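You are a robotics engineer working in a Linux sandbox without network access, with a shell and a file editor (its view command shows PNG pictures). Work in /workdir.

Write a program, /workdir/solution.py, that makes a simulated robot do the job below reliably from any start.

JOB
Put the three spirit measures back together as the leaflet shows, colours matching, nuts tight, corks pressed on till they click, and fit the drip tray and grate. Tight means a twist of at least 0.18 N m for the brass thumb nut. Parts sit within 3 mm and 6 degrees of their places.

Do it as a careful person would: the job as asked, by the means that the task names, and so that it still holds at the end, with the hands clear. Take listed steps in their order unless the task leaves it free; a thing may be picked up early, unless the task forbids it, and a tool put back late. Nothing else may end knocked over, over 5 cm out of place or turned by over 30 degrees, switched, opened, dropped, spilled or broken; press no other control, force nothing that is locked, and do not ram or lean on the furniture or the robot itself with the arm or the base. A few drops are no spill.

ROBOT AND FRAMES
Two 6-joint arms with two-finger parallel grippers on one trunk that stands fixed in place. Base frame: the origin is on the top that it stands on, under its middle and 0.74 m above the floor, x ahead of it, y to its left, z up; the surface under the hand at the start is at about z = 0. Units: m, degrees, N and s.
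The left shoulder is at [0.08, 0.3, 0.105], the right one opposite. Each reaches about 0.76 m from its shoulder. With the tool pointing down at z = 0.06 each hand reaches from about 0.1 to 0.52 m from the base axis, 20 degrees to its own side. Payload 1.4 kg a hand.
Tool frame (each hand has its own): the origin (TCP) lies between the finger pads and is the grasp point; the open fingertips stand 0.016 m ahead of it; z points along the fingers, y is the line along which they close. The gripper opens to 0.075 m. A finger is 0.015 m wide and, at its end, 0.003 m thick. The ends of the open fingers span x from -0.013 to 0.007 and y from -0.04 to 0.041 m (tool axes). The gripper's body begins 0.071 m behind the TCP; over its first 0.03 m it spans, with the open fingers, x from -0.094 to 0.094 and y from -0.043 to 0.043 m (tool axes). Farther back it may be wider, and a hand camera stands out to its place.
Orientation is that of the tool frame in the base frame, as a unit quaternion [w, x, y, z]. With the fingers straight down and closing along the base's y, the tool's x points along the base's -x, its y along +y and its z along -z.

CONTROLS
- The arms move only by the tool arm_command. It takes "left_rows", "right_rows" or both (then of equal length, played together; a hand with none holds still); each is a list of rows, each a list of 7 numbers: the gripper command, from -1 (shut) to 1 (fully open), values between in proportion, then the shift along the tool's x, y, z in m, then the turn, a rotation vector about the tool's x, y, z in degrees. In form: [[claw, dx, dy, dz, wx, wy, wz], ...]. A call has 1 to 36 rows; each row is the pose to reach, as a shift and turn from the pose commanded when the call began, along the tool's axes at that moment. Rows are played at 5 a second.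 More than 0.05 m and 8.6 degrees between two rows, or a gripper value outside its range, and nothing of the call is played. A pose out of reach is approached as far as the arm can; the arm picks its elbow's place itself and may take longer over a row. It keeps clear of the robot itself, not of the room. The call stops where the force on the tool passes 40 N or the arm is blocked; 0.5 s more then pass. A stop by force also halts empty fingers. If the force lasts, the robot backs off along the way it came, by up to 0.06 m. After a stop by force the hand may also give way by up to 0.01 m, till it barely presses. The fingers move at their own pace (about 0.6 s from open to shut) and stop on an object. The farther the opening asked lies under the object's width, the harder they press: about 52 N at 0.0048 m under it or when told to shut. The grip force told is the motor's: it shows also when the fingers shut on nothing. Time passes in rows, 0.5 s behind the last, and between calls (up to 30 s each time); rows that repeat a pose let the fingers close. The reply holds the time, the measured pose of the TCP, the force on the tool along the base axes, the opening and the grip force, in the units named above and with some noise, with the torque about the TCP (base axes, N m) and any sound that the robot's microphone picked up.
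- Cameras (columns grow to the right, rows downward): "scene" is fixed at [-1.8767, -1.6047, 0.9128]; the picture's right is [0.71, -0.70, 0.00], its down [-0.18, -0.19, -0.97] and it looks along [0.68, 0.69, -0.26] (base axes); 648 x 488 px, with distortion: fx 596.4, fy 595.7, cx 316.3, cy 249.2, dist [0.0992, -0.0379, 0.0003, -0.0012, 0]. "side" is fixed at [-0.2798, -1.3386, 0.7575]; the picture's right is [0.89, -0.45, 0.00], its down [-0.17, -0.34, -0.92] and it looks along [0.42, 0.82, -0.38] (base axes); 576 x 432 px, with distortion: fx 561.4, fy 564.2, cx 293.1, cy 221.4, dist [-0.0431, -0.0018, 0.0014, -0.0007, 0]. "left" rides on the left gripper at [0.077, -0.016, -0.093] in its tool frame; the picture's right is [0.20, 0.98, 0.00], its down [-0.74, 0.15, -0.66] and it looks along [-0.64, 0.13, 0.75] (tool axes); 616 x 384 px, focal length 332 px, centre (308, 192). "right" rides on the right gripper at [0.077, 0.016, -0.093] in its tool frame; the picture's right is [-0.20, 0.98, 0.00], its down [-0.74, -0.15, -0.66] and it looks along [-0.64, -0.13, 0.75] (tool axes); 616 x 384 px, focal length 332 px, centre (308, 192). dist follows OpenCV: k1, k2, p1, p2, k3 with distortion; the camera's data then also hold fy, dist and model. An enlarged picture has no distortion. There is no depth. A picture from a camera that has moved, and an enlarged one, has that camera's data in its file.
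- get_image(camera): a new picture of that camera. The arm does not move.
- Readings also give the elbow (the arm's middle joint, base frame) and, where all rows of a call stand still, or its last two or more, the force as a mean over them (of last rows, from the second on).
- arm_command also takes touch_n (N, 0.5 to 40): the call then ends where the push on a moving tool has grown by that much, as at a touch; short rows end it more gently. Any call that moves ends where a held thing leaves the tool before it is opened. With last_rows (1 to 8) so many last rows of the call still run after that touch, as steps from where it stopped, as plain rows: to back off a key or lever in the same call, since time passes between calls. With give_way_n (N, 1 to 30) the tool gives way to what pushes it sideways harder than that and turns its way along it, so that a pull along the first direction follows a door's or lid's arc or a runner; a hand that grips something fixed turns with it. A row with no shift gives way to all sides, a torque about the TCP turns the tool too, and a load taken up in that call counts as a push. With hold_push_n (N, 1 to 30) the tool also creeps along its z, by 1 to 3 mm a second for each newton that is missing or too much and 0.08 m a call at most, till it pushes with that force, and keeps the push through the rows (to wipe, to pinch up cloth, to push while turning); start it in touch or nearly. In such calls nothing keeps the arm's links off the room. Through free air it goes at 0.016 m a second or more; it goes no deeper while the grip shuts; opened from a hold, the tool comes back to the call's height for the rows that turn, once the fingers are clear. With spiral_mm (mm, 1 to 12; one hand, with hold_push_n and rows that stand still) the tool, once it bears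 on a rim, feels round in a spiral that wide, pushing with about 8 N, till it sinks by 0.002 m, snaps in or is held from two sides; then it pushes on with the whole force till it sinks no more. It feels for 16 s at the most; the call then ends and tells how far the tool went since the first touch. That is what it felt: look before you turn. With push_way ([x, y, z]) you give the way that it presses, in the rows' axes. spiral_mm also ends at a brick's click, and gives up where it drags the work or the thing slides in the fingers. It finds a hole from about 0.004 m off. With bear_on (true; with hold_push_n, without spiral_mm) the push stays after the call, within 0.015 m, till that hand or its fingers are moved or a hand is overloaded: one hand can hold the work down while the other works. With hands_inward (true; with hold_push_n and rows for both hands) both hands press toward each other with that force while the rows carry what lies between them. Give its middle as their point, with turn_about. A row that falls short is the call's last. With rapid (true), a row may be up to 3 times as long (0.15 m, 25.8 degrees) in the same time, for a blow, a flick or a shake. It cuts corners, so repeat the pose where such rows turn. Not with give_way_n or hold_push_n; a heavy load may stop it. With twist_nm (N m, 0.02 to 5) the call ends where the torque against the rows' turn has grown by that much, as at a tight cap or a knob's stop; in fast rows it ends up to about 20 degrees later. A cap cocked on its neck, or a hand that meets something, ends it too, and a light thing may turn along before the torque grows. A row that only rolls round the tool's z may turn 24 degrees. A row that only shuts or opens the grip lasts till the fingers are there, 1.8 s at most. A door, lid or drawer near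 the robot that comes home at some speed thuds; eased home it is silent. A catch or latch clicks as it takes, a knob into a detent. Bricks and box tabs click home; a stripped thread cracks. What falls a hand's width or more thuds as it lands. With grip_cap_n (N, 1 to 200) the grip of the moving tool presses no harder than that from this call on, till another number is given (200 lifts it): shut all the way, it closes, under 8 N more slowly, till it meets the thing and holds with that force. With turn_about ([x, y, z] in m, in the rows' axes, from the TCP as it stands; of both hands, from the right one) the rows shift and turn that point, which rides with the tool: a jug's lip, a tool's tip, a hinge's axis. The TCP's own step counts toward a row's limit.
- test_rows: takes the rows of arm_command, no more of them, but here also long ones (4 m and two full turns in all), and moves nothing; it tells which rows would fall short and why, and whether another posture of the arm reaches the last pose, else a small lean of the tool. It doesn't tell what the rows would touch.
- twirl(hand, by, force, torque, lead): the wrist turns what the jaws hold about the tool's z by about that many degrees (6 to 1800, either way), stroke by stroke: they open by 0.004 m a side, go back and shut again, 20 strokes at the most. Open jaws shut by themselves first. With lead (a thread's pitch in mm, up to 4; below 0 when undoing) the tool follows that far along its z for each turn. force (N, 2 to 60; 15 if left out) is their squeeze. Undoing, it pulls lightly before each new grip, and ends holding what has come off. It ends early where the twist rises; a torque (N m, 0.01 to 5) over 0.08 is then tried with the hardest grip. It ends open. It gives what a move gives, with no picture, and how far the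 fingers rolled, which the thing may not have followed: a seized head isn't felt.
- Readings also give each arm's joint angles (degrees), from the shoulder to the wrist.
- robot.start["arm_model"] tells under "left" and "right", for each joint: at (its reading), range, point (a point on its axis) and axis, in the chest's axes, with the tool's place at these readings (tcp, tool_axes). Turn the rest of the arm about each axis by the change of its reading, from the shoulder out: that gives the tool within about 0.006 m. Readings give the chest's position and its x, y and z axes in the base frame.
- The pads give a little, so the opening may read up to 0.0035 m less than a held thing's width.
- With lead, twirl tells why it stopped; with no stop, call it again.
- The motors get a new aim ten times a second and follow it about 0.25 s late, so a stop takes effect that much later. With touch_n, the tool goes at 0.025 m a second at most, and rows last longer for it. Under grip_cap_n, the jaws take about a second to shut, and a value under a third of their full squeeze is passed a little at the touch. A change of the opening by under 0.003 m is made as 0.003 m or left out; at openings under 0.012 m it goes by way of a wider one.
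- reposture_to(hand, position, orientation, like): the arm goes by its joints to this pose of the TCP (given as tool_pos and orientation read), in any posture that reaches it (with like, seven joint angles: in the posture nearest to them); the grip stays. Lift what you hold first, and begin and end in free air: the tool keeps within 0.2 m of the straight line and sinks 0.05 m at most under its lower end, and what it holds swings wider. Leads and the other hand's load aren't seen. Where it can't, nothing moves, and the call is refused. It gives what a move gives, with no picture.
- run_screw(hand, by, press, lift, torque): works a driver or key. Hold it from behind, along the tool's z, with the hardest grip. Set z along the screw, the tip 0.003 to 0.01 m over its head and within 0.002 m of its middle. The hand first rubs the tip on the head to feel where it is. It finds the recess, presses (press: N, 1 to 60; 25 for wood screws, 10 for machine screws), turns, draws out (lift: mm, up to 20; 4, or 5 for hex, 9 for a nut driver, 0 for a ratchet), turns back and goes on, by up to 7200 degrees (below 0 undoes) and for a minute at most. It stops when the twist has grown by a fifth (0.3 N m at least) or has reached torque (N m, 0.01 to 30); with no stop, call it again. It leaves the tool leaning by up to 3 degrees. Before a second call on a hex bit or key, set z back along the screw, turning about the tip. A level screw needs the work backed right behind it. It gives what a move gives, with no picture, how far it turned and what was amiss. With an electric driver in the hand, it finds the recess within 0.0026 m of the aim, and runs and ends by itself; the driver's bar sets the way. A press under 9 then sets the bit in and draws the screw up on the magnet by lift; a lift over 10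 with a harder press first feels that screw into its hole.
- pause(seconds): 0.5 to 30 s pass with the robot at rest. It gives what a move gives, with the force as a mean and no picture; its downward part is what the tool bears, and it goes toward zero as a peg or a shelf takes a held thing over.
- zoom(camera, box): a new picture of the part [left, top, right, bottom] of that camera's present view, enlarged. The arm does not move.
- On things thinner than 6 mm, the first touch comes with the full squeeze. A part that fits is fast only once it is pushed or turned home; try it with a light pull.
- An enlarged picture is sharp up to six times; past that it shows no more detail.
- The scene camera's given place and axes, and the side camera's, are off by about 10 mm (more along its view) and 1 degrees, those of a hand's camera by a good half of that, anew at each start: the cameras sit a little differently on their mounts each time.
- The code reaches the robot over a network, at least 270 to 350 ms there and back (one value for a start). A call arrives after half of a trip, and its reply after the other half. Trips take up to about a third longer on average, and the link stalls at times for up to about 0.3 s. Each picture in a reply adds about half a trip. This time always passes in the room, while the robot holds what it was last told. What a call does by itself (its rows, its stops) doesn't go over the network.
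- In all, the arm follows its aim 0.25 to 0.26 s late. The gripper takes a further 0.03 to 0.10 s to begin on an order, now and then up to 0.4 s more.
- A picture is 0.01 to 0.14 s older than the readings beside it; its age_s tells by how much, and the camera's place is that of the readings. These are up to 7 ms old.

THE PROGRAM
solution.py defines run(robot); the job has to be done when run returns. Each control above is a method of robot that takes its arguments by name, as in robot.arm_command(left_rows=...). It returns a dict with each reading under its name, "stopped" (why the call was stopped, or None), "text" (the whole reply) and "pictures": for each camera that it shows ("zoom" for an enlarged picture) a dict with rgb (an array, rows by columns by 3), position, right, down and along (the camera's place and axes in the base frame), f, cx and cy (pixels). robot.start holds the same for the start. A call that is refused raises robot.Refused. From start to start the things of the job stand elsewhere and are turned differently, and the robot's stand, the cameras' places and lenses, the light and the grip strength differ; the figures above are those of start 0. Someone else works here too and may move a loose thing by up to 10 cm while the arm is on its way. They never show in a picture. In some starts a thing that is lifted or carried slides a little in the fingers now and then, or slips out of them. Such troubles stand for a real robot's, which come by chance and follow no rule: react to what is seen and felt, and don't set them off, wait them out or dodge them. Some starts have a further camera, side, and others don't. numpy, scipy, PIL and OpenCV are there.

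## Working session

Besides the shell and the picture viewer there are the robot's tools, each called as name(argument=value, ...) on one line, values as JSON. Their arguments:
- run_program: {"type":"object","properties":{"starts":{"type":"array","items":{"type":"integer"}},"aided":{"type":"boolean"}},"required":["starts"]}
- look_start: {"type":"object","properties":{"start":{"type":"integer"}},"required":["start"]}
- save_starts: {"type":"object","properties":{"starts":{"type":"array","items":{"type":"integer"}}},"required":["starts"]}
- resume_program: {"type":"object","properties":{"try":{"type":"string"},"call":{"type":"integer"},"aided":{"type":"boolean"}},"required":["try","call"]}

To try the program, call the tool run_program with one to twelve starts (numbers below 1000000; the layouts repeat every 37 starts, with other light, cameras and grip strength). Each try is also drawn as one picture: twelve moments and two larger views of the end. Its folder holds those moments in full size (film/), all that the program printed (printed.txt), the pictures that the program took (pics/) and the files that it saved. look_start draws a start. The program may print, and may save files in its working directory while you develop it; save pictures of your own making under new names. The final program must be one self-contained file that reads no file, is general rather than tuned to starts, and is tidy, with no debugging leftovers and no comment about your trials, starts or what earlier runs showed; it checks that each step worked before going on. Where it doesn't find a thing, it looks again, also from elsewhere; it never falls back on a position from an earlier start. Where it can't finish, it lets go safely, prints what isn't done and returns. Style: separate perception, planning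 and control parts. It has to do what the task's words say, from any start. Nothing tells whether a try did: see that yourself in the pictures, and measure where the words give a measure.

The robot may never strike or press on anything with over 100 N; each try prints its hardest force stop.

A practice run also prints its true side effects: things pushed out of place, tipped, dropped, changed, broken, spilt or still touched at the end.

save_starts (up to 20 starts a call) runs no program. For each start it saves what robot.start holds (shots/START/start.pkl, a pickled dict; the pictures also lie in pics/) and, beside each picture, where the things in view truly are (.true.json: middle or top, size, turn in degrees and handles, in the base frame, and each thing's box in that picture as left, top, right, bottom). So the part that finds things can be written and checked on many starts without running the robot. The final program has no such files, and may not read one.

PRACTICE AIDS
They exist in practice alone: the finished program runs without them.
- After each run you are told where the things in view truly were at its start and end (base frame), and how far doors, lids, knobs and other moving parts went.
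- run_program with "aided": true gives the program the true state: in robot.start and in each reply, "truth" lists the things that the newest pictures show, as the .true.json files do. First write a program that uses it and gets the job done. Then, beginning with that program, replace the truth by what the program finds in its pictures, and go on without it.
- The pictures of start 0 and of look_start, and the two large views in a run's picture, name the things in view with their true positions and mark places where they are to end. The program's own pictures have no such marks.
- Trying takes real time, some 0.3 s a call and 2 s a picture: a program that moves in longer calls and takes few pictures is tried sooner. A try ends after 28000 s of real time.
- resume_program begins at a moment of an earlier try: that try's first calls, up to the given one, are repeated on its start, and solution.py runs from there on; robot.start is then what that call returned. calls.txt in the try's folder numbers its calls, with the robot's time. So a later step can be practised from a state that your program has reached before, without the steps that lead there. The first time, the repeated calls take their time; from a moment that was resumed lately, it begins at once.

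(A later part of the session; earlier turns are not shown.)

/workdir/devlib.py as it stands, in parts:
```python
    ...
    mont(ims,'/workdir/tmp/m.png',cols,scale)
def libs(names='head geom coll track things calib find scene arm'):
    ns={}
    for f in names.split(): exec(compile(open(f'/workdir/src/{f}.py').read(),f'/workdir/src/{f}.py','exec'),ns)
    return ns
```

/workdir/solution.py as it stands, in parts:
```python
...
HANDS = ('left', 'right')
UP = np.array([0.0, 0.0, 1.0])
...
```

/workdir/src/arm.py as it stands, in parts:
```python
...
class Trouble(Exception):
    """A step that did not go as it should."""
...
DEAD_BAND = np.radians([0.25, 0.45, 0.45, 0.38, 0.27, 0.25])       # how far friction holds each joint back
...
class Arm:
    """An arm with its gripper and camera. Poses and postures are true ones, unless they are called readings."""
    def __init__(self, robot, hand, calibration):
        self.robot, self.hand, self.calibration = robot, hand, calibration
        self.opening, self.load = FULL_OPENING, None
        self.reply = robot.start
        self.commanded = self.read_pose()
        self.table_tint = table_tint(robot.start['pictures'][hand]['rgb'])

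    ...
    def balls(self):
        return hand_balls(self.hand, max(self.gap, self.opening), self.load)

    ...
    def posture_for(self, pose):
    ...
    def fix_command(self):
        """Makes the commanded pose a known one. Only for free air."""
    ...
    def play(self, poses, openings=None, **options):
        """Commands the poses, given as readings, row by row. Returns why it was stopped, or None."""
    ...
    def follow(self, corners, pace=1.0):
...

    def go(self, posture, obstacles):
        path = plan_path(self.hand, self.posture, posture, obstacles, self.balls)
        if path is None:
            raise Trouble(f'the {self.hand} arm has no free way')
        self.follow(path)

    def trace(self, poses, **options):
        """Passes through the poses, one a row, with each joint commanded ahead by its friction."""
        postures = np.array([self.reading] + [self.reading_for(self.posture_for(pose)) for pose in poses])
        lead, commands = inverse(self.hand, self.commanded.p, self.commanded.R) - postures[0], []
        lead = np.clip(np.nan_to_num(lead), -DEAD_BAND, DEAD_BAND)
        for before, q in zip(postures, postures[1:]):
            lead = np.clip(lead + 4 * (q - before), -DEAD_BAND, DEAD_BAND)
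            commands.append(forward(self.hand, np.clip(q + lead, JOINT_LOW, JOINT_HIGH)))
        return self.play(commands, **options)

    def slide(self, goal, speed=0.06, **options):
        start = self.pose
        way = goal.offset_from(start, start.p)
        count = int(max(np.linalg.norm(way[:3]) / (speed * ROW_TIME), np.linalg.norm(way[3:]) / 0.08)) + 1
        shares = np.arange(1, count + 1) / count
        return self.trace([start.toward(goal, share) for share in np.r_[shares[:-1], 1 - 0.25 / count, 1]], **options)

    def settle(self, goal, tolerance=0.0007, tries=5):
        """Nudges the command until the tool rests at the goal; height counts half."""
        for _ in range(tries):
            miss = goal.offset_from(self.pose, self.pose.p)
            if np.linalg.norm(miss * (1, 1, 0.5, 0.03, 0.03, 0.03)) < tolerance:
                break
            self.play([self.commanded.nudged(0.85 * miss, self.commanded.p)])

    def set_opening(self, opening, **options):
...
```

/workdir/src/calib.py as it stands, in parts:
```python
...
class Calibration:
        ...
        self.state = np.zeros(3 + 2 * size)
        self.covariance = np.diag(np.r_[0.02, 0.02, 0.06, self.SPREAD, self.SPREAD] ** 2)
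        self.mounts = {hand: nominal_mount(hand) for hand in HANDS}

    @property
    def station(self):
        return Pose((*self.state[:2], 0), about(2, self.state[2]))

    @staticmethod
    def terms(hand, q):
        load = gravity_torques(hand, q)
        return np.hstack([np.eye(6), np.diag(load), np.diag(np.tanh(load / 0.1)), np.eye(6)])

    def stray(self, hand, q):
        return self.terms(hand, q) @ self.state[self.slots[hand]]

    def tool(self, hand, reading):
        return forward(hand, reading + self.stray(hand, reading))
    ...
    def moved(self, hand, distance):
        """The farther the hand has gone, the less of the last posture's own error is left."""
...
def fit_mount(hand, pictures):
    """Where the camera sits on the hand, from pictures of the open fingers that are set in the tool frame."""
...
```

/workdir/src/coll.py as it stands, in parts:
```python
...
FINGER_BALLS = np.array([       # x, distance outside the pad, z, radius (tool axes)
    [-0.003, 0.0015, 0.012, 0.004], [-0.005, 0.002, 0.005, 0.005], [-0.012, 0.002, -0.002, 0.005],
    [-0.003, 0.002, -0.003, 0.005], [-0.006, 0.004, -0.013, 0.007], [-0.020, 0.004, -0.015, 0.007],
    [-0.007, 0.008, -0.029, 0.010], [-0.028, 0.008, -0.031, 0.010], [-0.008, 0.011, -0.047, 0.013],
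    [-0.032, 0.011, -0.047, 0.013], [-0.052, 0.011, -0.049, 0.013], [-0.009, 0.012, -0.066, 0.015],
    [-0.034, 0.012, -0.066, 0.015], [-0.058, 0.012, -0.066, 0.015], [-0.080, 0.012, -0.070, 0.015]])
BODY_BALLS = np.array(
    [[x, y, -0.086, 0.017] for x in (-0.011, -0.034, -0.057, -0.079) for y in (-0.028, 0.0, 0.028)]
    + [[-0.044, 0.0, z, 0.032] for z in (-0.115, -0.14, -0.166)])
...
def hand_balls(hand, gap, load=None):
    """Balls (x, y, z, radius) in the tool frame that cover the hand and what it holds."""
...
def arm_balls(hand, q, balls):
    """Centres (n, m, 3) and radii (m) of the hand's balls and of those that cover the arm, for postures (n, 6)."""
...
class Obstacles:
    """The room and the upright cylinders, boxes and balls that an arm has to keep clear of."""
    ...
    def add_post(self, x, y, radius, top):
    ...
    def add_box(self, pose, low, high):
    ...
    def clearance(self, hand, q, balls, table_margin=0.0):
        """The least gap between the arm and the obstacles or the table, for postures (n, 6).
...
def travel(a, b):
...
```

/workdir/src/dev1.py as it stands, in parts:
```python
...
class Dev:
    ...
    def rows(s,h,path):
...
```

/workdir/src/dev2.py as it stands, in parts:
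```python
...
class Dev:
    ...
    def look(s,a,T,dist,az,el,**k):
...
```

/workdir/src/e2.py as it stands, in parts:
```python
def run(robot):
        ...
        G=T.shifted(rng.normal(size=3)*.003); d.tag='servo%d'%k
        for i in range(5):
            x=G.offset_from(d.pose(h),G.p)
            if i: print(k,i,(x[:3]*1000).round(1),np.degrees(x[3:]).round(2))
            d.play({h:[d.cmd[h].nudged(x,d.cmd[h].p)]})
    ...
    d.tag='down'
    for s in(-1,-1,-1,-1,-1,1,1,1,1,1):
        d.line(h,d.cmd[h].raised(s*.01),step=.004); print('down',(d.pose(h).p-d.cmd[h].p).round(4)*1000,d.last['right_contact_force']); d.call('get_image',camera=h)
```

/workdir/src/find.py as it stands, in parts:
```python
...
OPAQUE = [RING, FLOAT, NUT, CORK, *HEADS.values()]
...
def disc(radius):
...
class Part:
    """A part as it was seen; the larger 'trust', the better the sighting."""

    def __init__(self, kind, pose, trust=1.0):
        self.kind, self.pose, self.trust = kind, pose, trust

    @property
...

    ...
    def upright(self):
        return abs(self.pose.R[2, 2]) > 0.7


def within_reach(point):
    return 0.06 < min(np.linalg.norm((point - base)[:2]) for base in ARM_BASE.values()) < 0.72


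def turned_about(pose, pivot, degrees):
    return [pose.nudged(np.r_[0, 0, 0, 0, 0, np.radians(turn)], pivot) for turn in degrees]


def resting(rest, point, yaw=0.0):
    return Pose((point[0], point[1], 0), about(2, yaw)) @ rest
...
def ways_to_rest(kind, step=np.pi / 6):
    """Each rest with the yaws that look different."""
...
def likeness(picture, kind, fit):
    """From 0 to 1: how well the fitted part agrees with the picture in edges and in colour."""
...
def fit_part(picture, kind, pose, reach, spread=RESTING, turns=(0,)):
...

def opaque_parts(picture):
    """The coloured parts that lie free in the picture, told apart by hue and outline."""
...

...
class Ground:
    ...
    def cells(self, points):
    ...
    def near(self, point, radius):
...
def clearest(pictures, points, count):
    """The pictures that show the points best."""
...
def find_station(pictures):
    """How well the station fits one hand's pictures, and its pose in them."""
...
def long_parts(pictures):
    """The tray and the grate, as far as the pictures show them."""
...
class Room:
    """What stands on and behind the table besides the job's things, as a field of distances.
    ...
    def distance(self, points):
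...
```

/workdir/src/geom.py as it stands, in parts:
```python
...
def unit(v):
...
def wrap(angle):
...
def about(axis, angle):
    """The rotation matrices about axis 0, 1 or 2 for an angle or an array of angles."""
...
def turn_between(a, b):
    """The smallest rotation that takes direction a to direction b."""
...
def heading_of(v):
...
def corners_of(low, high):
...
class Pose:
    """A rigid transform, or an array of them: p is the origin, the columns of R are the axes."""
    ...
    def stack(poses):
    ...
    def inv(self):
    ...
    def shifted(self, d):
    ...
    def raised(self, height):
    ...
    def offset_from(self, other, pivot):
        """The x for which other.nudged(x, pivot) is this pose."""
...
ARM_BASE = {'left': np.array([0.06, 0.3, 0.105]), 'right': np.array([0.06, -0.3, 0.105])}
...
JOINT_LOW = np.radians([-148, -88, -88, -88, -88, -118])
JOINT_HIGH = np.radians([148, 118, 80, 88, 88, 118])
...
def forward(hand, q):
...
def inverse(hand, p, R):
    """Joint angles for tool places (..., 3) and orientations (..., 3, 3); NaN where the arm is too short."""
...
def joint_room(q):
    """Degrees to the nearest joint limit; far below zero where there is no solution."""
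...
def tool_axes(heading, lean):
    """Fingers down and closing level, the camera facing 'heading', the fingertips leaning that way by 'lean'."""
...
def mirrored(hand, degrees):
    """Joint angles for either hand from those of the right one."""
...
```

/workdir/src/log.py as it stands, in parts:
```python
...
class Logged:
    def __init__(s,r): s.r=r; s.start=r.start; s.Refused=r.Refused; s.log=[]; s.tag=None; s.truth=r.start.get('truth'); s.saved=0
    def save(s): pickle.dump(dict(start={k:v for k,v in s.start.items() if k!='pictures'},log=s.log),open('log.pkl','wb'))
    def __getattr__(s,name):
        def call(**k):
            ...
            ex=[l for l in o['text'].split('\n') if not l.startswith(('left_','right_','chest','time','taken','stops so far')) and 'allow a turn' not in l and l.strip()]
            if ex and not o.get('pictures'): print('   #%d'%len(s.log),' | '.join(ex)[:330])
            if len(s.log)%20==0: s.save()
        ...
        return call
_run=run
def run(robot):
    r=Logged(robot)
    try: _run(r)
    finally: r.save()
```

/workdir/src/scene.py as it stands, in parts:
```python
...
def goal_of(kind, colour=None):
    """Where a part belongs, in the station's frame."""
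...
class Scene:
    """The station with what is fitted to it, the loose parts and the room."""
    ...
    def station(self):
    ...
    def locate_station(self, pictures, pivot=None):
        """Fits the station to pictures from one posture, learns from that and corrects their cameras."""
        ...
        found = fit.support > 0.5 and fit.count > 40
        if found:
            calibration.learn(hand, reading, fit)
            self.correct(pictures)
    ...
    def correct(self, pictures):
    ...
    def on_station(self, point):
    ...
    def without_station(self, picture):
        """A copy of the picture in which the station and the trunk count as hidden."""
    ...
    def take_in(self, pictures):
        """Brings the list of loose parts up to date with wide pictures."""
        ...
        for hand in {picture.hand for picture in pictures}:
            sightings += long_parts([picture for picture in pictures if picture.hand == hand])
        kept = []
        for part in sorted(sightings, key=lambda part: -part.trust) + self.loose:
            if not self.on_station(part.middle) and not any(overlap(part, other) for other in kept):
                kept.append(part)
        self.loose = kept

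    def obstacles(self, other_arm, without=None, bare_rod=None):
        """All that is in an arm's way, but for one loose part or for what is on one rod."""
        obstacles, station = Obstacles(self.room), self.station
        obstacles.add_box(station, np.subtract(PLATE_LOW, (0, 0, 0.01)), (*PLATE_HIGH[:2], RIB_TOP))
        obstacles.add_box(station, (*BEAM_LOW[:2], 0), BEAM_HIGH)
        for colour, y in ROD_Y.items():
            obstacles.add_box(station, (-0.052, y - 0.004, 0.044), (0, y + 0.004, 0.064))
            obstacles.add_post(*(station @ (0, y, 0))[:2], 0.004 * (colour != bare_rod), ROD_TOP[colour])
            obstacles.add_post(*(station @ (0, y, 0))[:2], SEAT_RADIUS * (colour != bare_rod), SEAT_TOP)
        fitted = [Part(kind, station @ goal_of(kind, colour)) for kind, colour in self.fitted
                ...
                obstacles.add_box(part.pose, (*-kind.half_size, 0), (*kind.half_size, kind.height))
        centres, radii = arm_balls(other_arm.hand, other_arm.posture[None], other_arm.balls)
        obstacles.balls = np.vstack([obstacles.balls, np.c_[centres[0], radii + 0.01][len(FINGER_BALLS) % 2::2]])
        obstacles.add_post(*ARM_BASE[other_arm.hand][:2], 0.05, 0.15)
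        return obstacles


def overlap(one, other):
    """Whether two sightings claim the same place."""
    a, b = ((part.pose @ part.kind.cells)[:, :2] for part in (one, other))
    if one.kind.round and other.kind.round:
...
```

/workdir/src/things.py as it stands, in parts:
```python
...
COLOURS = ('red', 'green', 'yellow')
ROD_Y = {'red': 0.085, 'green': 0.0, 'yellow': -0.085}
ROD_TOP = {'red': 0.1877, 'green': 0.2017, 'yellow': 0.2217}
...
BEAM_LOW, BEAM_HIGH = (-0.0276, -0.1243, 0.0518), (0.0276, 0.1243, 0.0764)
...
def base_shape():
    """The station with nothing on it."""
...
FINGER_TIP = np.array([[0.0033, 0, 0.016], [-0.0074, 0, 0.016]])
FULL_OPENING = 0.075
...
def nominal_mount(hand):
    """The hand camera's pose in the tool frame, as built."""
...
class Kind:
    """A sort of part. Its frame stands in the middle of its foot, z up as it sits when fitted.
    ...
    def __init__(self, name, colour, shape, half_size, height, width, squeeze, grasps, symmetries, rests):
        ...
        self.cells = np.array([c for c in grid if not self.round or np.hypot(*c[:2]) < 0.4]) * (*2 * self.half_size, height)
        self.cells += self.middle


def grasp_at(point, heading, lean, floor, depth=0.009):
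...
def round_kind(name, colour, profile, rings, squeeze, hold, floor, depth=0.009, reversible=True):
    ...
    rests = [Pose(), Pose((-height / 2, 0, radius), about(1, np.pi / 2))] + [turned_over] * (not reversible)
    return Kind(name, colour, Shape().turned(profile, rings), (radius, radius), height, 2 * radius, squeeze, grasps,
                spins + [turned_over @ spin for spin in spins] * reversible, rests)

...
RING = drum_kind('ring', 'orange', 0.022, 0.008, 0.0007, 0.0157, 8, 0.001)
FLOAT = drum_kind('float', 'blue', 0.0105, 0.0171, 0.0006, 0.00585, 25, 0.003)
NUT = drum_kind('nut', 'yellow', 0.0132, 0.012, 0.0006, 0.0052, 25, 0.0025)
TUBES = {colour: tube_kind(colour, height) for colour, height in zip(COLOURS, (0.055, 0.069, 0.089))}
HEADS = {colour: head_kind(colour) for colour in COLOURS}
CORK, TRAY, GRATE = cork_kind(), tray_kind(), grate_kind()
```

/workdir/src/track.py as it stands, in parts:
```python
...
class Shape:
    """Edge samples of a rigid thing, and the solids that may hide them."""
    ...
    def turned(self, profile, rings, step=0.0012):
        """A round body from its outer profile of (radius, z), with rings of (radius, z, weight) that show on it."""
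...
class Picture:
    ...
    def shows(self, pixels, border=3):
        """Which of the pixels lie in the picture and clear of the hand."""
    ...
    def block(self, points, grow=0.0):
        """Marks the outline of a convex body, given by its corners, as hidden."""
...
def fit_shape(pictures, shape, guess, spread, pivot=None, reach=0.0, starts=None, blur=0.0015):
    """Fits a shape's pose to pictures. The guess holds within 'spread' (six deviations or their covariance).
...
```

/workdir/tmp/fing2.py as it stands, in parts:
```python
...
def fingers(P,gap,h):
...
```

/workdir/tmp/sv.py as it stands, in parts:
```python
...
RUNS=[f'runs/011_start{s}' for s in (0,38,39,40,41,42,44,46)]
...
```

```bash
cd /workdir && python3 - <<'E'
s=open('src/things.py').read()
s=s.replace("""    return Kind(name, colour, Shape().turned(profile, rings), (radius, radius), height, 2 * radius, squeeze, grasps,
                spins + [turned_over @ spin for spin in spins] * reversible, rests)""","""    return Kind(name, colour, Shape().turned(profile, rings), (radius, radius), height, 2 * radius, squeeze, grasps,
                spins, rests)""")
s=s.replace("""        self.cells += self.middle
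""","""        self.cells += self.middle
        self.cell_radius = 0.011
""")
open('src/things.py','w').write(s)
s=open('src/find.py').read()
s=s.replace('''        return abs(self.pose.R[2, 2]) > 0.7
''','''        return abs(self.pose.R[2, 2]) > 0.7

    def at_rest(self):
        """The same part in the nearest way of resting on a level top."""
        rest = max(self.kind.rests, key=lambda rest: -abs(rest.R[2, 2] - self.pose.R[2, 2]))
        if self.kind.round:
            yaw = 0.0 if self.upright else heading_of(self.pose.R[:, 2])
        else:
            yaw = heading_of(self.pose.R[:, 0])
        R = about(2, yaw) @ rest.R
        return Part(self.kind, Pose(self.middle - R @ self.kind.middle, R), self.trust)
''')
s=s.replace("def within_reach(",'''def relatives(kind):
    """The kinds that this one may be mistaken for from afar."""
    if kind in TUBES.values():
        return list(TUBES.values())
    return [other for other in OPAQUE + [TRAY, GRATE] if other.colour == kind.colour]


def within_reach(''')
s=s.replace("def opaque_parts(",'''def identify(picture, part):
    """The kind and pose that explain a close picture of a spotted part best."""
    def attempts(kind, rest):
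        if not kind.round:
            return [fit_part(picture, kind, part.pose, 0.025, turns=range(-6, 7, 2))]
        lying = abs(rest.R[2, 2]) < 0.5
        return [fit_part(picture, kind, resting(rest, part.middle, yaw), 0.025, turns=range(-40, 41, 10) if lying else (0,))
                for yaw in np.arange(4 if lying else 1) * np.pi / 2]

    options = [option for kind in relatives(part.kind) for option in attempts(kind, kind.rests[kind is CORK])]
    if max(option.trust for option in options) < 0.72:
        options += [option for kind in relatives(part.kind) for rest in kind.rests if rest is not kind.rests[kind is CORK]
                    for option in attempts(kind, rest)]
    return max(options, key=lambda option: option.trust).at_rest()


def opaque_parts(''')
open('src/find.py','w').write(s)
s=open('src/scene.py').read()
s=s.replace("[len(FINGER_BALLS) % 2::2]","")
s=s.replace("            sightings += long_parts([picture for picture in pictures if picture.hand == hand])","            sightings += long_parts([picture for picture in pictures if picture.hand == hand])")
s=s.replace("                kept.append(part)\n","                kept.append(part.at_rest())\n")
open('src/scene.py','w').write(s)
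E
cat > src/plan.py <<'E'


# ---------------------------------------------------------------- planning: grasps and views

FINGER_ROOM, STAND_OFF, LIFT = 0.016, 0.055, 0.05
LEAST_GAP, RELAY_COST = 0.0025, 2.5
SLIDES_DOWN = (RING, FLOAT)     # are let go on the rod as low as the hand can follow


def backed(tool, distance):
    return tool @ Pose((0, 0, -distance))


def strain(hand, stages, obstacles, opening):
    """For arrays of tool poses, one array for each stage of a move: how cramped the move is (inf if impossible)."""
    postures = [inverse(hand, stage.p, stage.R) for stage in stages]
    room = np.min([np.fmin(joint_room(q), np.degrees(q[..., 2]) + 72) for q in postures], axis=0)
    level = (np.abs(stages[0].R[..., 2, 1]) < 0.05)
    gap, balls = np.where((room > 2) & level, 1.0, 0.0), hand_balls(hand, opening)
    for q in postures:
        live = gap > LEAST_GAP
        if live.any():
            gap[live] = np.minimum(gap[live], obstacles.clearance(hand, q[live], balls, 0.02))
    return np.where(gap > LEAST_GAP, (0.008 / gap.clip(1e-3)) ** 2 + (7 / room.clip(1)) ** 2, np.inf)


def tools_for(kind, pose, grasps):
    """The tool poses for all of a part's symmetries (rows) and the grasps (columns)."""
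    return (pose @ kind.symmetries)[:, None] @ grasps


def table_strain(hand, kind, pose, grasps, obstacles):
    """For taking a part from the table or setting it down there."""
    tools = tools_for(kind, pose, grasps)
    cost = strain(hand, [tools, backed(tools, STAND_OFF), tools.raised(LIFT)], obstacles, kind.width + FINGER_ROOM)
    lowest = np.minimum(*((tools @ Pose(corner)).p[..., 2] for corner in FINGER_TIP)) - (pose @ kind.hull)[:, 2].min()
    return np.where(lowest > 0.0005, cost, np.inf)


def way_in(kind, colour):
    """Offsets from its place (station axes) along which a part is brought there."""
    if not kind.round:
        over = 0.011 if kind is TRAY else 0.0195
        return np.array([(-0.016, 0, 0.07), (-0.016, 0, over), (0, 0, over), (0, 0, 0)])
    top = ROD_TOP[colour] - goal_of(kind, colour).p[2]
    return np.array([(0, 0, top + 0.014), (0, 0, max(0.0, top - 0.06) if kind in SLIDES_DOWN else 0)])


def fitting_strain(hand, kind, colour, grasps, station, obstacles):
    """For bringing a part to its place and leaving it there."""
    tools = tools_for(kind, station @ goal_of(kind, colour), grasps)
    stages = [tools.shifted(station.R @ offset) for offset in way_in(kind, colour)[::-1]]
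    return strain(hand, stages + [backed(stages[0], 0.04)], obstacles, kind.width + (0.01 if kind.round else 0.006))


def dislike(kind):
    """For each grasp, how far its lean is from the one that serves that kind best."""
    best = 0 if not kind.round else np.radians(75 if kind is CORK else 25)
    grasps = kind.grasps.R
    lean = np.arctan2(-grasps[:, 2, 0], -grasps[:, 2, 2])
    return 0.6 * (1 - np.exp(-(wrap(lean - best) / 0.4) ** 2))


class Move:
    """One pick: the hand, the tool in the part's frame, and where the part is set down if not in its place."""

    def __init__(self, cost, hand, grasp, relay=None):
        self.cost, self.hand, self.grasp, self.relay = cost, hand, grasp, relay


def best_move(hand, kind, taking, leaving, relay=None, extra=0.0):
    total = taking.min(0) + leaving.min(0) + dislike(kind)
    grasp = total.argmin()
    return Move(total[grasp] + extra, hand, kind.symmetries[taking[:, grasp].argmin()] @ kind.grasps[grasp], relay)


def free_spots(scene, kind, obstacles, count=8):
    """Places between the arms where there is bare table with room round it."""
    points = np.mgrid[0.12:0.52:0.02, -0.34:0.35:0.02, 0.02:0.03].reshape(3, -1).T
    ground = scene.room.ground
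    room = obstacles.distance(points * (1, 1, 0.3)).clip(None, 0.08) - kind.half_size.min()
    merit = room - 0.12 * np.linalg.norm((points[:, :2] - (0.3, 0)) * (0.6, 1), axis=1)
    merit[(room < 0.02) | ~ndimage.binary_closing(ground.bare, disc(3))[ground.cells(points)]] = -np.inf
    spots = []
    while len(spots) < count and np.isfinite(merit.max()):
        spots.append(points[merit.argmax()])
        merit[np.linalg.norm(points - spots[-1], axis=1) < 0.06] = -np.inf
    return spots


def plan_move(scene, part, colour, obstacles_for):
    """The best next pick toward fitting a part: straight to its place, or to where it can be taken anew."""
    kind, grasps = part.kind, part.kind.grasps
    table = {hand: obstacles_for(hand, without=part) for hand in HANDS}
    taking = {hand: table_strain(hand, kind, part.pose, grasps, table[hand]) for hand in HANDS}
    fitting = {hand: fitting_strain(hand, kind, colour, grasps, scene.station, obstacles_for(hand, part, colour))
               for hand in HANDS}
    moves = [best_move(hand, kind, taking[hand], fitting[hand]) for hand in HANDS]
    able = [hand for hand in HANDS if np.isfinite(taking[hand]).any()]
    if able and min(move.cost for move in moves) > RELAY_COST + 1:
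        ways = ways_to_rest(kind) if kind.round else [(Pose(), yaw) for yaw in np.arange(6) * np.pi / 6]
        ways = [(rest, yaw) for rest, yaw in ways if kind is CORK or not part.upright or rest is kind.rests[0]
                or part.pose.R[2, 2] < 0]
        for spot, (rest, yaw) in itertools.product(free_spots(scene, kind, table[able[0]]), ways):
            pose = resting(rest, spot, yaw)
            if table[able[0]].distance(pose @ kind.hull + 0.005 * UP).min() < 0.012:
                continue
            there = {hand: table_strain(hand, kind, pose, grasps, table[hand]) for hand in HANDS}
            onward = min(best_move(hand, kind, there[hand], fitting[hand]).cost for hand in HANDS)
            onward = min(onward, 30 + 10 * np.linalg.norm(spot - scene.station.p))
            moves += [best_move(hand, kind, taking[hand], there[hand], pose, onward + RELAY_COST) for hand in able]
    best = min(moves, key=lambda move: move.cost)
    return best if np.isfinite(best.cost) else None


def view_posture(hand, point, start, obstacles, balls, distance=0.27, elevation=60, azimuth=None, seed=0):
    """A posture from which the camera has the point in free view, just clear of the fingertips, and its cost."""
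    random, count, mount = np.random.default_rng(seed), 2500, nominal_mount(hand)
    around = random.uniform(-np.pi, np.pi, count) if azimuth is None else azimuth + random.normal(size=count) * 0.25
    up = np.radians(elevation + 12 * random.normal(size=count)).clip(0.3, 1.5)
    scale = np.exp(0.15 * random.normal(size=count))
    eyes = point + (distance * scale)[:, None] * np.c_[np.cos(around) * np.cos(up), np.sin(around) * np.cos(up), np.sin(up)]
    R = (about(2, around) @ about(1, -np.pi / 2 - up) @ about(2, random.uniform(-np.pi, np.pi, count))
         @ turn_between(unit([0, -0.18, 1]), UP) @ mount.R.T)
    q = inverse(hand, eyes - R @ mount.p, R)
    cost = ((up - np.radians(elevation)) / 0.3) ** 2 + (np.log(scale) / 0.2) ** 2 + 2 * travel(start, q)
    if azimuth is not None:
        cost += (wrap(around - azimuth) / 0.3) ** 2
    order = np.argsort(np.where((joint_room(q) > 5) & (q[:, 2] > -1.1), cost, np.inf))[:200]
    order = order[(joint_room(q[order]) > 5) & (obstacles.clearance(hand, q[order], balls) > 0.035)]
    if not len(order):
        return None, np.inf
    rays = point + unit(eyes[order] - point)[:, None] * np.arange(0.06, distance - 0.03, 0.015)[:, None]
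    cost = cost[order] + 6 * (1 - obstacles.distance(rays).min(1) / 0.025).clip(0, 1.5)
    return q[order[cost.argmin()]], cost.min()
E
cat > src/work.py <<'E'


# ---------------------------------------------------------------- control: the job

PARKED = (-40, -35, 5, 84, 0, 0)
SURVEY = [(yaw, -25, -3, 84, 40, 105) for yaw in (-20, 10, 40, 80, -55, -95, -135)]
REAR_SURVEY = [(yaw, -25, -3, 84, -40, -105) for yaw in (-100, -142)] + [(115, -32, 0, 84, 40, 105), (125, -40, 12, 84, -20, -80)]
HELD = np.array([0.003, 0.0007, 0.003, 0.015, 0.08, 0.03])      # how far a part may sit from where it was (tool axes)
NEEDED = {**dict.fromkeys((RING, FLOAT, NUT, CORK), 3), **dict.fromkeys((*TUBES.values(), *HEADS.values(), TRAY, GRATE), 1)}


def span_for(kind):
    """How much an enlarged picture of such a part shows."""
    return 1.3 * max(kind.height, 2 * kind.half_size[0]) + 0.02 if kind.round else 0.2


class Worker:
    """Handles parts with whichever arm suits, while the other waits out of the way."""

    def __init__(self, robot):
        self.scene = Scene()
        self.arms = {hand: Arm(robot, hand, self.scene.calibration) for hand in HANDS}
        self.views = []

    # -- moving

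    def obstacles(self, hand, without=None, bare_rod=None):
        """What is in this hand's way once the other is parked."""
        other = HANDS[hand == 'left']
        return self.scene.obstacles(other, mirrored(other, PARKED), without, bare_rod)

    def park(self, arm):
        if travel(arm.posture, mirrored(arm.hand, PARKED)) > 0.03:
            arm.go(mirrored(arm.hand, PARKED), self.obstacles(arm.hand))

    def use(self, hand):
        self.park(self.arms[HANDS[hand == 'left']])
        return self.arms[hand]

    def rise(self, arm):
        """From the start, straight up and back, before anything is known about the table."""
        x, y, z = arm.commanded.p
        arm.play([Pose((x - 0.0008 * lean, y, max(z, 0.13 + 0.0046 * lean)), tool_axes(0, np.radians(lean)))
                  for lean in (1, 6, 11, 16, 22, 28, 34, 40)])
        arm.fix_command()
        arm.follow([arm.posture, mirrored(arm.hand, PARKED)])

    # -- looking

    def find_mount(self, arm):
        for posture in SURVEY[:3]:
            arm.follow([arm.posture, mirrored(arm.hand, posture)])
            picture = arm.picture(arm.pose @ (0, 0, 0.005), 0.065)
            picture.camera, picture.blocked[:] = nominal_mount(arm.hand), 0
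            mount = fit_mount(arm.hand, [picture])
            if mount:
                self.scene.calibration.mounts[arm.hand] = mount
                return
        raise Trouble(f'the {arm.hand} camera does not make out its fingers')

    def sweep(self, arm, postures):
        """Wide pictures from the postures that can be reached."""
        pictures = []
        arm.set_opening(0)
        for posture in postures:
            obstacles, posture = self.obstacles(arm.hand), mirrored(arm.hand, posture)
            if obstacles.clearance(arm.hand, posture, arm.balls)[0] > 0.02 or self.scene.room:
                arm.go(posture, obstacles)
                pictures.append(arm.picture())
        return pictures

    def survey(self):
        """Finds the station, where the hands truly are, the loose parts and the room."""
        scene = self.scene
        for arm in self.arms.values():
            self.rise(arm)
        for hand in HANDS:
            self.find_mount(self.use(hand))
            self.views += self.sweep(self.use(hand), SURVEY)
        views = {hand: [view for view in self.views if view.hand == hand] for hand in HANDS}
        found = {hand: find_station(views[hand]) for hand in HANDS}
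        nearer, farther = sorted(HANDS, key=lambda hand: -found[hand][0])
        if found[nearer][0] < 0.45:
            raise Trouble('the station is nowhere to be seen')
        scene.calibration.place_station(found[nearer][1])
        for hand in (nearer, farther):
            for view in clearest(views[hand], scene.station @ corners_of(BEAM_LOW, BEAM_HIGH), 2):
                scene.calibration.moved(hand, 0.1)
                scene.correct([view])
                scene.locate_station([view])
        scene.correct(self.views)
        scene.take_in(self.views)
        scene.room = Room(self.views, scene.station, scene.loose)
        for hand in HANDS[::-1]:
            self.calibrate(self.use(hand))

    def calibrate(self, arm):
        """Looks at the station from several sides, to learn how this arm strays from its readings."""
        middle = self.scene.station @ (0, 0, 0.1)
        toward = heading_of(ARM_BASE[arm.hand] - middle)
        arm.set_opening(FULL_OPENING)
        for turn, elevation in ((0.7, 45), (-0.6, 45), (0, 32)):
            obstacles = self.obstacles(arm.hand)
            posture, _ = view_posture(arm.hand, middle, arm.posture, obstacles, arm.balls, 0.3, elevation, toward + turn)
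            if posture is not None:
                arm.go(posture, obstacles)
                self.scene.locate_station([arm.picture()])

    def look_at(self, point, seed=0):
        """Brings a camera over the point and updates the parts there. Returns its arm, or None."""
        options = [(*view_posture(hand, point, arm.posture, self.obstacles(hand), hand_balls(hand, FULL_OPENING), seed=seed), hand)
                   for hand, arm in self.arms.items()]
        posture, _, hand = min(options, key=lambda option: option[1] + 4 * np.linalg.norm(point - ARM_BASE[option[2]]))
        if posture is None:
            return None
        arm = self.use(hand)
        arm.go(posture, self.obstacles(hand), FULL_OPENING)
        self.views.append(arm.picture())
        self.scene.take_in(self.views[-1:])
        return arm

    def inspect(self, part, seed=0):
        """A close look at a spotted part. Returns what is there, or None."""
        scene = self.scene
        arm = self.look_at(part.middle, seed)
        there = [other for other in scene.loose if overlap(part, other) and other.kind in relatives(part.kind)]
        scene.loose = [other for other in scene.loose if other not in there]
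        if arm and there:
            span = 0.13 if part.kind in TUBES.values() else span_for(part.kind) + 0.01
            seen = identify(scene.without_station(arm.picture(there[0].middle, span)), there[0])
            note('inspect', part.kind.name, '->', seen.kind.name, seen.middle, seen.pose.R[:, 2], round(seen.trust, 2))
            if seen.trust > 0.5:
                seen.sure = True
                scene.loose = [other for other in scene.loose if not overlap(seen, other)] + [seen]
                return seen
        return None

    def search(self):
        """Looks farther and farther afield, yielding after each look."""
        scene = self.scene
        for y in (0.06, -0.06):
            yield self.look_at(scene.station @ (0.085, y, 0))
        for postures in (REAR_SURVEY, SURVEY):
            for hand in HANDS:
                views = self.sweep(self.use(hand), postures)
                self.views += views
                scene.take_in(views)
                scene.room = Room(self.views, scene.station, scene.loose)
                yield

    def find(self, kind):
        """A loose part of this kind, freshly seen from near."""
        search = self.search()
        while True:
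            spotted = [part for part in self.scene.loose if part.kind is kind]
            spotted = spotted or [part for part in self.scene.loose if part.kind in relatives(kind) and not part.sure]
            if spotted:
                part = self.inspect(max(spotted, key=lambda part: part.trust - 0.5 * np.linalg.norm(part.middle - self.scene.station.p)))
                if part and part.kind is kind:
                    return part
            elif next(search, False) is False:
                raise Trouble(f'no {kind.name} is to be found')

    def see_held(self, arm, picture=None):
        """Measures how the part sits in the fingers."""
        kind, tool = arm.held.kind, arm.pose
        guess = tool @ arm.held.pose
        picture = picture or arm.picture(guess @ kind.middle, span_for(kind))
        axes = np.kron(np.eye(2), tool.R)
        fit = fit_shape([picture], kind.shape, guess, axes @ np.diag(HELD ** 2) @ axes.T, tool @ (-0.003, 0, 0.009), 0.006)
        x = (tool.inv() @ fit.pose).offset_from(arm.held.pose, np.array((-0.003, 0, 0.009)))
        note('held', kind.name, x[:3] * 1000, np.degrees(x[3:]), round(fit.support, 2), fit.count, 'gap', arm.gap)
        if likeness(picture, kind, fit) < 0.35:
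            raise Trouble(f'the {kind.name} does not show in the fingers')
        arm.held = Part(kind, tool.inv() @ fit.pose)

    def sight(self, arm, point):
        """Measures the station, and the held part beside it, near the given point."""
        kind = arm.held.kind
        close = arm.picture((point + arm.pose @ arm.held.middle) / 2, span_for(kind) + 0.02)
        self.see_held(arm, close)
        pictures = [arm.picture(), close]
        for picture in pictures:
            picture.block(arm.pose @ arm.held.pose @ kind.hull, 0.0005)
        if not self.scene.locate_station(pictures, point):
            raise Trouble('the station does not show beside the hand')

    # -- handling

    def take(self, part, move):
        arm, kind = self.use(move.hand), part.kind
        arm.go(arm.posture_for(backed(part.pose @ move.grasp, STAND_OFF)), self.obstacles(arm.hand), kind.width + FINGER_ROOM)
        seen = fit_part(arm.picture(part.middle, span_for(kind) + 0.01), kind, part.pose, 0.018)
        note('take', kind.name, arm.hand, (seen.middle - part.middle) * 1000, round(seen.trust, 2))
        if seen.trust < 0.45:
            raise Trouble(f'the {kind.name} is no longer there')
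        part.pose = seen.at_rest().pose
        tool = part.pose @ move.grasp
        arm.slide(backed(tool, 0.03))
        arm.settle(backed(tool, 0.03), 0.002)
        arm.slide(tool)
        arm.settle(tool)
        arm.set_opening(0, grip_cap_n=kind.squeeze)
        note('gripped', arm.gap, arm.reply[arm.hand + '_grip_force'], arm.pose.offset_from(tool, tool.p)[:3] * 1000)
        self.scene.loose.remove(part)
        arm.held = Part(kind, arm.pose.inv() @ part.pose)
        arm.slide(arm.pose.raised(LIFT), 0.1)
        self.see_held(arm)

    def tool_for(self, arm, goal):
        """The tool's pose that brings the held part to the goal, with the least turn its symmetries allow."""
        now, kind = arm.pose @ arm.held.pose, arm.held.kind
        if kind.round:
            R = turn_between(now.R[:, 2], goal.R[:, 2]) @ now.R
        else:
            R = max((goal @ kind.symmetries).R, key=lambda R: np.trace(R.T @ now.R))
        return Pose(goal.p, R) @ arm.held.pose.inv()

    def let_go(self, arm, room=0.012):
        arm.set_opening(arm.held.kind.width + room, grip_cap_n=200)
        arm.held = None
        arm.slide(backed(arm.pose, 0.045), 0.1)

    def set_down(self, arm, pose):
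        kind, grasp = arm.held.kind, Pose.stack([arm.held.pose.inv()])
        obstacles = self.obstacles(arm.hand)
        tools = tools_for(kind, pose, grasp)[:, 0]
        cost = strain(arm.hand, [tools, backed(tools, 0.045), tools.raised(LIFT)], obstacles, kind.width + 0.012)
        tool = tools[cost.argmin()]
        arm.go(arm.posture_for(tool.raised(LIFT)), obstacles)
        arm.slide(tool.raised(0.008))
        arm.lower(tool.raised(-0.01))
        self.scene.loose.append(Part(kind, arm.pose @ arm.held.pose).at_rest())
        note('set down', (arm.pose.p - tool.p) * 1000)
        self.let_go(arm)

    def fetch(self, kind, colour):
        """Returns the arm that holds such a part in a way that lets it be fitted."""
        for _ in range(4):
            part = self.find(kind)
            move = plan_move(self.scene, part, colour, self.obstacles)
            if move is None:
                raise Trouble(f'neither hand can get at the {kind.name}')
            note('move', kind.name, move.hand, 'cost', round(move.cost, 2), 'lean', np.degrees(np.arctan2(-move.grasp.R[2, 0], -move.grasp.R[2, 2])).round(), move.relay and move.relay.p)
            self.take(part, move)
            if move.relay is None:
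                return self.arms[move.hand]
            self.set_down(self.arms[move.hand], move.relay)
        raise Trouble(f'the {kind.name} cannot be brought into a useful grip')

    def bring(self, arm, colour):
        """Carries the held part to where its way in begins, and measures it against the station."""
        kind, scene = arm.held.kind, self.scene
        grasp, start = Pose.stack([arm.held.pose.inv()]), way_in(kind, colour)[0]
        cost = fitting_strain(arm.hand, kind, colour, grasp, scene.station, self.obstacles(arm.hand, bare_rod=colour))[:, 0]
        if not np.isfinite(cost.min()):
            raise Trouble(f'the {kind.name} sits too badly in the fingers')
        tool = tools_for(kind, scene.station @ goal_of(kind, colour).shifted(start), grasp)[cost.argmin(), 0]
        arm.go(arm.posture_for(tool), self.obstacles(arm.hand))
        self.sight(arm, scene.station @ ((0, ROD_Y[colour], ROD_TOP[colour]) if kind.round else goal_of(kind).p))

    def aim(self, arm, colour, offset):
        """The tool's pose with the held part at that offset from its place."""
        return self.tool_for(arm, self.scene.station @ goal_of(arm.held.kind, colour).shifted(offset))

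    def thread_on(self, arm, colour):
        """Lowers the held part over its rod, as far as it or the hand can go."""
        kind = arm.held.kind
        top = ROD_TOP[colour] - goal_of(kind, colour).p[2]
        over = self.aim(arm, colour, (top + 0.004) * UP)
        arm.slide(over)
        arm.settle(over)
        heights = np.arange(top - 0.05, 0, -0.002) if kind in SLIDES_DOWN else []
        obstacles, end = self.obstacles(arm.hand, bare_rod=colour), 0.0
        for height in heights:
            tool = self.aim(arm, colour, height * UP)
            if obstacles.clearance(arm.hand, inverse(arm.hand, tool.p, tool.R), hand_balls(arm.hand, kind.width + 0.012))[0] < 0.004:
                end = height + 0.002
                break
        for height in np.linspace(top + 0.004, end + 0.003, 4)[1:]:
            tool = self.aim(arm, colour, height * UP)
            arm.slide(tool)
            note('down', round(height, 3), arm.pose.offset_from(tool, tool.p)[:3] * 1000, arm.reply[arm.hand + '_contact_force'])
        if end:
            arm.settle(tool)
        else:
            tool = self.aim(arm, colour, 0 * UP)
            arm.lower(tool.raised(-0.004))
        note('end', end, arm.pose.offset_from(tool, tool.p)[:3] * 1000, arm.reply[arm.hand + '_contact_force'])

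    def check(self, arm, kind, colour):
        """Where the part now sits, as an offset from its place, and how well it showed."""
        scene = self.scene
        picture = arm.picture(scene.station @ goal_of(kind, colour) @ kind.middle, span_for(kind) + 0.04)
        clear = copy.copy(picture)
        clear.blocked = picture.blocked.copy()
        clear.block(scene.station @ goal_of(kind, colour) @ kind.hull, 0.002)
        scene.locate_station([clear], scene.station @ goal_of(kind, colour).p)
        scene.correct([picture])
        goal = scene.station @ goal_of(kind, colour)
        seen = fit_part(picture, kind, goal, 0.015, [0.002, 0.002, 0.01, 0.1, 0.1, 0.05])
        offset = seen.pose.offset_from(goal, goal.p)
        note('check', kind.name, colour, scene.station.R.T @ offset[:3] * 1000, np.degrees(offset[3:]), round(seen.trust, 2))
        return offset, seen.trust

    def fit(self, kind, colour):
        arm = self.fetch(kind, colour)
        self.bring(arm, colour)
        self.thread_on(arm, colour)
        self.let_go(arm)
        self.check(arm, kind, colour)
        self.scene.fitted.append((kind, colour))
E
python3 - <<'E'
s=open('/workdir/src/arm.py').read()
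s=s.replace("self.opening, self.load = FULL_OPENING, None","self.opening, self.held = FULL_OPENING, None      # the held part's pose is in the tool frame")
s=s.replace("        return hand_balls(self.hand, max(self.gap, self.opening), self.load)","""        load = self.held and np.insert(self.held.pose @ self.held.kind.cells, 3, self.held.kind.cell_radius, axis=1)
        return hand_balls(self.hand, max(self.gap, self.opening), load)""")
s=s.replace("""    def go(self, posture, obstacles):
""","""    def go(self, posture, obstacles, opening=None):
        if opening is not None and abs(opening - self.opening) > 0.002:
            self.set_opening(opening)
""")
old=s[s.index("        lead, commands = inverse"):s.index("    def slide(")]
s=s.replace(old,'''        ahead = np.nan_to_num(inverse(self.hand, self.commanded.p, self.commanded.R) - postures[0])
        lead = np.clip(ahead, -DEAD_BAND, DEAD_BAND)
        bias, commands = np.clip(ahead - lead, -DEAD_BAND, DEAD_BAND), []
        for before, q in zip(postures, postures[1:]):
            lead = np.clip(lead + 4 * (q - before), -DEAD_BAND, DEAD_BAND)
            commands.append(forward(self.hand, np.clip(q + lead + bias, JOINT_LOW, JOINT_HIGH)))
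        return self.play(commands, **options)

''')
s=s.replace("    def settle(",'''    def lower(self, goal):
        self.slide(goal, 0.02)

    def settle(''')
open('/workdir/src/arm.py','w').write(s)
s=open('/workdir/src/calib.py').read()
s=s.replace("    @staticmethod\n    def terms",'''    def place_station(self, pose):
        self.state[:3] = (*pose.p[:2], heading_of(pose.R[:, 0]))

    @staticmethod
    def terms''')
open('/workdir/src/calib.py','w').write(s)
s=open('/workdir/src/scene.py').read()
s=s.replace("def obstacles(self, other_arm, without","def obstacles(self, other_hand, its_posture, without")
old=s[s.index("        obstacles, station = Obstacles(self.room), self.station"):s.index("        obstacles.add_box(station, np.subtract")]
s=s.replace(old,'''        obstacles, station = Obstacles(self.room), self.station
        centres, radii = arm_balls(other_hand, its_posture[None], BODY_BALLS[::4])
        obstacles.balls = np.vstack([obstacles.balls, np.c_[centres[0], radii + 0.02]])
        obstacles.add_post(*ARM_BASE[other_hand][:2], 0.05, 0.15)
        if self.room is None:
            return obstacles
''')
old=s[s.index("        centres, radii = arm_balls(other_arm"):s.index("\n\ndef overlap")]
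s=s.replace(old,"        return obstacles\n")
s=s.replace("arm_balls(other_hand, its_posture[None], BODY_BALLS[::4])","arm_balls(other_hand, its_posture[None], hand_balls(other_hand, FULL_OPENING)[::4])")
s=s.replace("        if found:\n","        note('station', hand, 'doubt', doubt[:3] * 1000, 'shift', fit.pose.offset_from(self.station, pivot) * np.repeat((1000, 57.3), 3), round(fit.support, 2), fit.count)\n        if found:\n")
old=s[s.index("        kept = []"):s.index("    def obstacles(")]
s=s.replace(old,'''        kept = []
        for part in sorted(sightings, key=lambda part: -part.trust):
            if not self.on_station(part.middle) and not any(overlap(part, other) for other in kept):
                kept.append(part.at_rest())
        for part in self.loose:
            again = [other for other in kept if overlap(part, other)]
            if part.sure and again and again[0].kind in relatives(part.kind) and part.kind.round:
                part.pose = part.pose.shifted((again[0].middle - part.middle) * (1, 1, 0))
                kept[kept.index(again[0])] = part
            elif not again:
                kept.append(part)
        self.loose = kept

''')
open('/workdir/src/scene.py','w').write(s)
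s=open('/workdir/src/find.py').read()
s=s.replace("""the better the sighting.\"\"\"
""","""the better the sighting; 'sure' after a close look.\"\"\"
""").replace("self.kind, self.pose, self.trust = kind, pose, trust","self.kind, self.pose, self.trust, self.sure = kind, pose, trust, False")
open('/workdir/src/find.py','w').write(s)
s=open('/workdir/src/things.py').read()
s=s.replace("        self.cell_radius = 0.011\n","        self.cell_radius = min(0.011, 0.7 * height)\n")
open('/workdir/src/things.py','w').write(s)
s=open('/workdir/src/log.py').read()
s=s.replace("_run=run\n",'''ROBOT=[None]
def note(*a):
    r=ROBOT[0]
    print('%4d'%(len(r.log)+r.base if r else 0),*[np.round(x,1 if np.abs(x).max()>1.01 else 3) if isinstance(x,np.ndarray) else x for x in a])
class _P(pickle.Pickler):
    def persistent_id(s,o):
        if isinstance(o,Kind): return ('kind',o.name)
        if isinstance(o,Logged): return ('robot',0)
        if isinstance(o,type) and globals().get(o.__name__) is o and o.__name__!='Rotation': return ('class',o.__name__)
        if isinstance(o,Picture): return ('pic',0)
        if isinstance(o,Room): return ('room',0) if s.skip else None
class _U(pickle.Unpickler):
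    def persistent_load(s,k):
        if k[0]=='kind': return [x for x in NEEDED if x.name==k[1]][0]
        if k[0]=='room': return _U(open(s.folder+'/room.pkl','rb')).load()
        return ROBOT[0] if k[0]=='robot' else globals()[k[1]] if k[0]=='class' else None
def keep(worker,name):
    r=ROBOT[0];n=len(r.log)+r.base;print('== state',name,'call',n)
    if getattr(r,'room',0) is not worker.scene.room:
        r.room=worker.scene.room;p=_P(open('room.pkl','wb'));p.skip=False;p.dump(r.room)
    p=_P(open(f'state_{n}.pkl','wb'));p.skip=True;p.dump(worker)
def restore(folder,n):
    u=_U(open(f'/workdir/runs/{folder}/state_{n}.pkl','rb'));u.folder='/workdir/runs/'+folder;w=u.load();w.views=[];r=ROBOT[0];r.base=n
    if r and not r.start.get('pictures',{}).get('left'): r.start=dict(r.start,pictures={h:dict(rgb=np.zeros((384,616,3)),f=331.5,cx=308,cy=192) for h in HANDS})
    return w
_run=run
''')
s=s.replace("s.saved=0","s.base=0; s.room=0").replace("    r=Logged(robot)\n","    r=ROBOT[0]=Logged(robot)\n").replace("print('   #%d'%len(s.log)","print('   #%d'%(len(s.log)+s.base)")
open('/workdir/src/log.py','w').write(s)
s=open('/workdir/devlib.py').read()
s=s.replace("calib find scene arm'):\n    ns={}","calib find scene plan arm work'):\n    ns={'note':lambda *a:None}");open('/workdir/devlib.py','w').write(s)
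s=open('/workdir/tmp/sv.py').read().replace("scene arm'","scene plan arm work'");open('/workdir/tmp/sv.py','w').write(s)
E
cat > tmp/a.py <<'E'
from sv import *
import time
for run in RUNS:
    cal,P=survey(run);S=Scene();S.calibration=cal
    F={h:find_station([p for p in P if p.hand==h]) for h in HANDS};h0=max(F,key=lambda h:F[h][0]);cal.place_station(F[h0][1])
    for h in sorted(HANDS,key=lambda h:h!=h0):
        for p in clearest([p for p in P if p.hand==h],cal.station@base_shape().rows[::20,:3],2):
            cal.moved(h,.1);S.correct([p]);S.locate_station([p])
    S.correct(P);S.take_in(P);S.room=Room(P,cal.station,S.loose)
    S.loose=[p for p in S.loose if p.trust>.23]
    W=Worker.__new__(Worker);W.scene=S;out=[];t0=time.time()
    for kind,c in [(k,c) for k in (RING,FLOAT,TUBES,HEADS,NUT,CORK) for c in COLOURS]+[(TRAY,None),(GRATE,None)]:
        kind=kind[c] if isinstance(kind,dict) else kind
        ps=sorted([p for p in S.loose if p.kind is kind],key=lambda p:np.linalg.norm(p.middle-S.station.p))
        if ps:
            m=plan_move(S,ps[0],c,W.obstacles);S.loose.remove(ps[0])
            out.append(kind.name.split()[-1]+(':NONE%s'%ps[0].middle[:2].round(2) if m is None else ':%s%.1f/%d%s'%(m.hand[0],m.cost,round(np.degrees(np.arctan2(-m.grasp.R[2,0],-m.grasp.R[2,2]))),'R' if m.relay else '')))
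        S.fitted.append((kind,c))
    print(run[-7:],'%.0fs'%(time.time()-t0),' '.join(out))
E
python3 tmp/a.py
```

```text
_start0 4s ring:r0.4/30 ring:r0.4/30 ring:r2.1/40 float:l0.7/35 float:r0.7/35 float:r1.0/40 tube:r0.5/35 tube:r0.5/40 tube:r0.6/45 head:r0.4/30 head:l1.2/40 head:r0.5/35 nut:r1.4/25 nut:r0.6/30 nut:r0.7/35 cork:l1.3/-65 cork:r0.7/75 cork:r0.6/75 tray:NONE[0.57 0.11] grate:NONE[ 0.46 -0.47]
start38 5s ring:l0.4/35 ring:r0.5/30 ring:r0.5/35 float:l0.7/35 float:l2.0/45 float:r0.7/35 tube:l0.5/40 tube:r0.5/40 tube:r0.7/40 head:r0.4/30 head:r0.4/30 head:r0.4/35 nut:r0.7/35 nut:r0.6/30 nut:l3.4/25R cork:l2.9/-45 cork:r1.8/-60 tray:r4.6/30 grate:NONE[ 0.45 -0.43]
start39 6s ring:r0.4/30 ring:r0.4/30 ring:l3.2/25R float:r0.7/30 float:r0.7/30 float:l3.5/25R tube:l0.5/40 tube:r0.5/40 tube:r0.6/45 head:r0.4/30 head:r0.4/35 head:r0.5/35 nut:r0.5/35 nut:r0.6/30 cork:r0.7/75 cork:r1.1/35 cork:r1.2/40 tray:l3.2/40 grate:NONE[ 0.44 -0.48]
start40 8s ring:l0.6/30 ring:r0.8/40 ring:r0.8/30 float:r0.7/30 float:r0.8/30 tube:r0.4/35 tube:r0.5/40 tube:r0.6/45 head:r0.3/30 head:r0.5/30 head:r0.4/35 nut:r0.6/30 nut:r0.6/30 nut:r0.6/35 cork:r1.5/-60 cork:r4.3/105R cork:NONE[ 0.58 -0.52] tray:l3.6/35 grate:NONE[ 0.25 -0.39]
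start41 3s ring:l0.7/25 float:l0.7/30 float:l0.9/30 float:l0.8/35 tube:l0.5/35 tube:l1.1/35 tube:l0.6/45 head:l0.4/30 head:l1.0/30 head:l0.5/35 nut:l0.5/30 nut:l0.6/30 nut:r0.7/35 cork:r0.6/75 cork:r0.7/80 cork:r0.5/75 tray:NONE[0.6  0.22] grate:r7.3/35
start42 5s ring:l0.4/30 ring:l0.4/30 ring:l0.5/35 float:l0.7/30 float:l0.8/30 float:l0.7/35 tube:l0.4/35 tube:l0.5/40 tube:l0.6/45 head:l0.4/30 head:l0.5/30 head:l0.4/35 nut:l4.4/5R nut:l0.6/30 nut:l0.6/35 cork:r1.6/90 cork:l1.1/35 cork:l1.2/40 tray:l7.1/40 grate:r7.6/35
start44 3s ring:r1.1/40 ring:l0.6/30 ring:l0.7/35 float:l0.9/30 float:l0.7/30 tube:l0.5/35 tube:l0.7/45 head:l0.4/30 head:l0.4/35 head:r0.5/35 nut:r0.9/40 nut:r0.6/35 nut:r0.8/30 cork:r1.4/100 cork:r0.9/90 cork:l1.3/40 tray:l3.0/40 grate:r7.3/35
start46 10s ring:l0.4/30 ring:l0.4/30 ring:l0.6/35 float:l0.7/30 float:l0.7/30 float:l0.8/35 tube:l4.4/-5R tube:l0.5/35 tube:l0.7/45 head:l0.5/35 head:l0.4/30 head:r0.6/40 nut:l0.5/30 nut:l0.6/30 nut:l0.6/35 cork:l4.0/125R cork:NONE[ 0.46 -0.06] cork:l0.6/75 tray:l3.0/35 grate:r7.5/35
```

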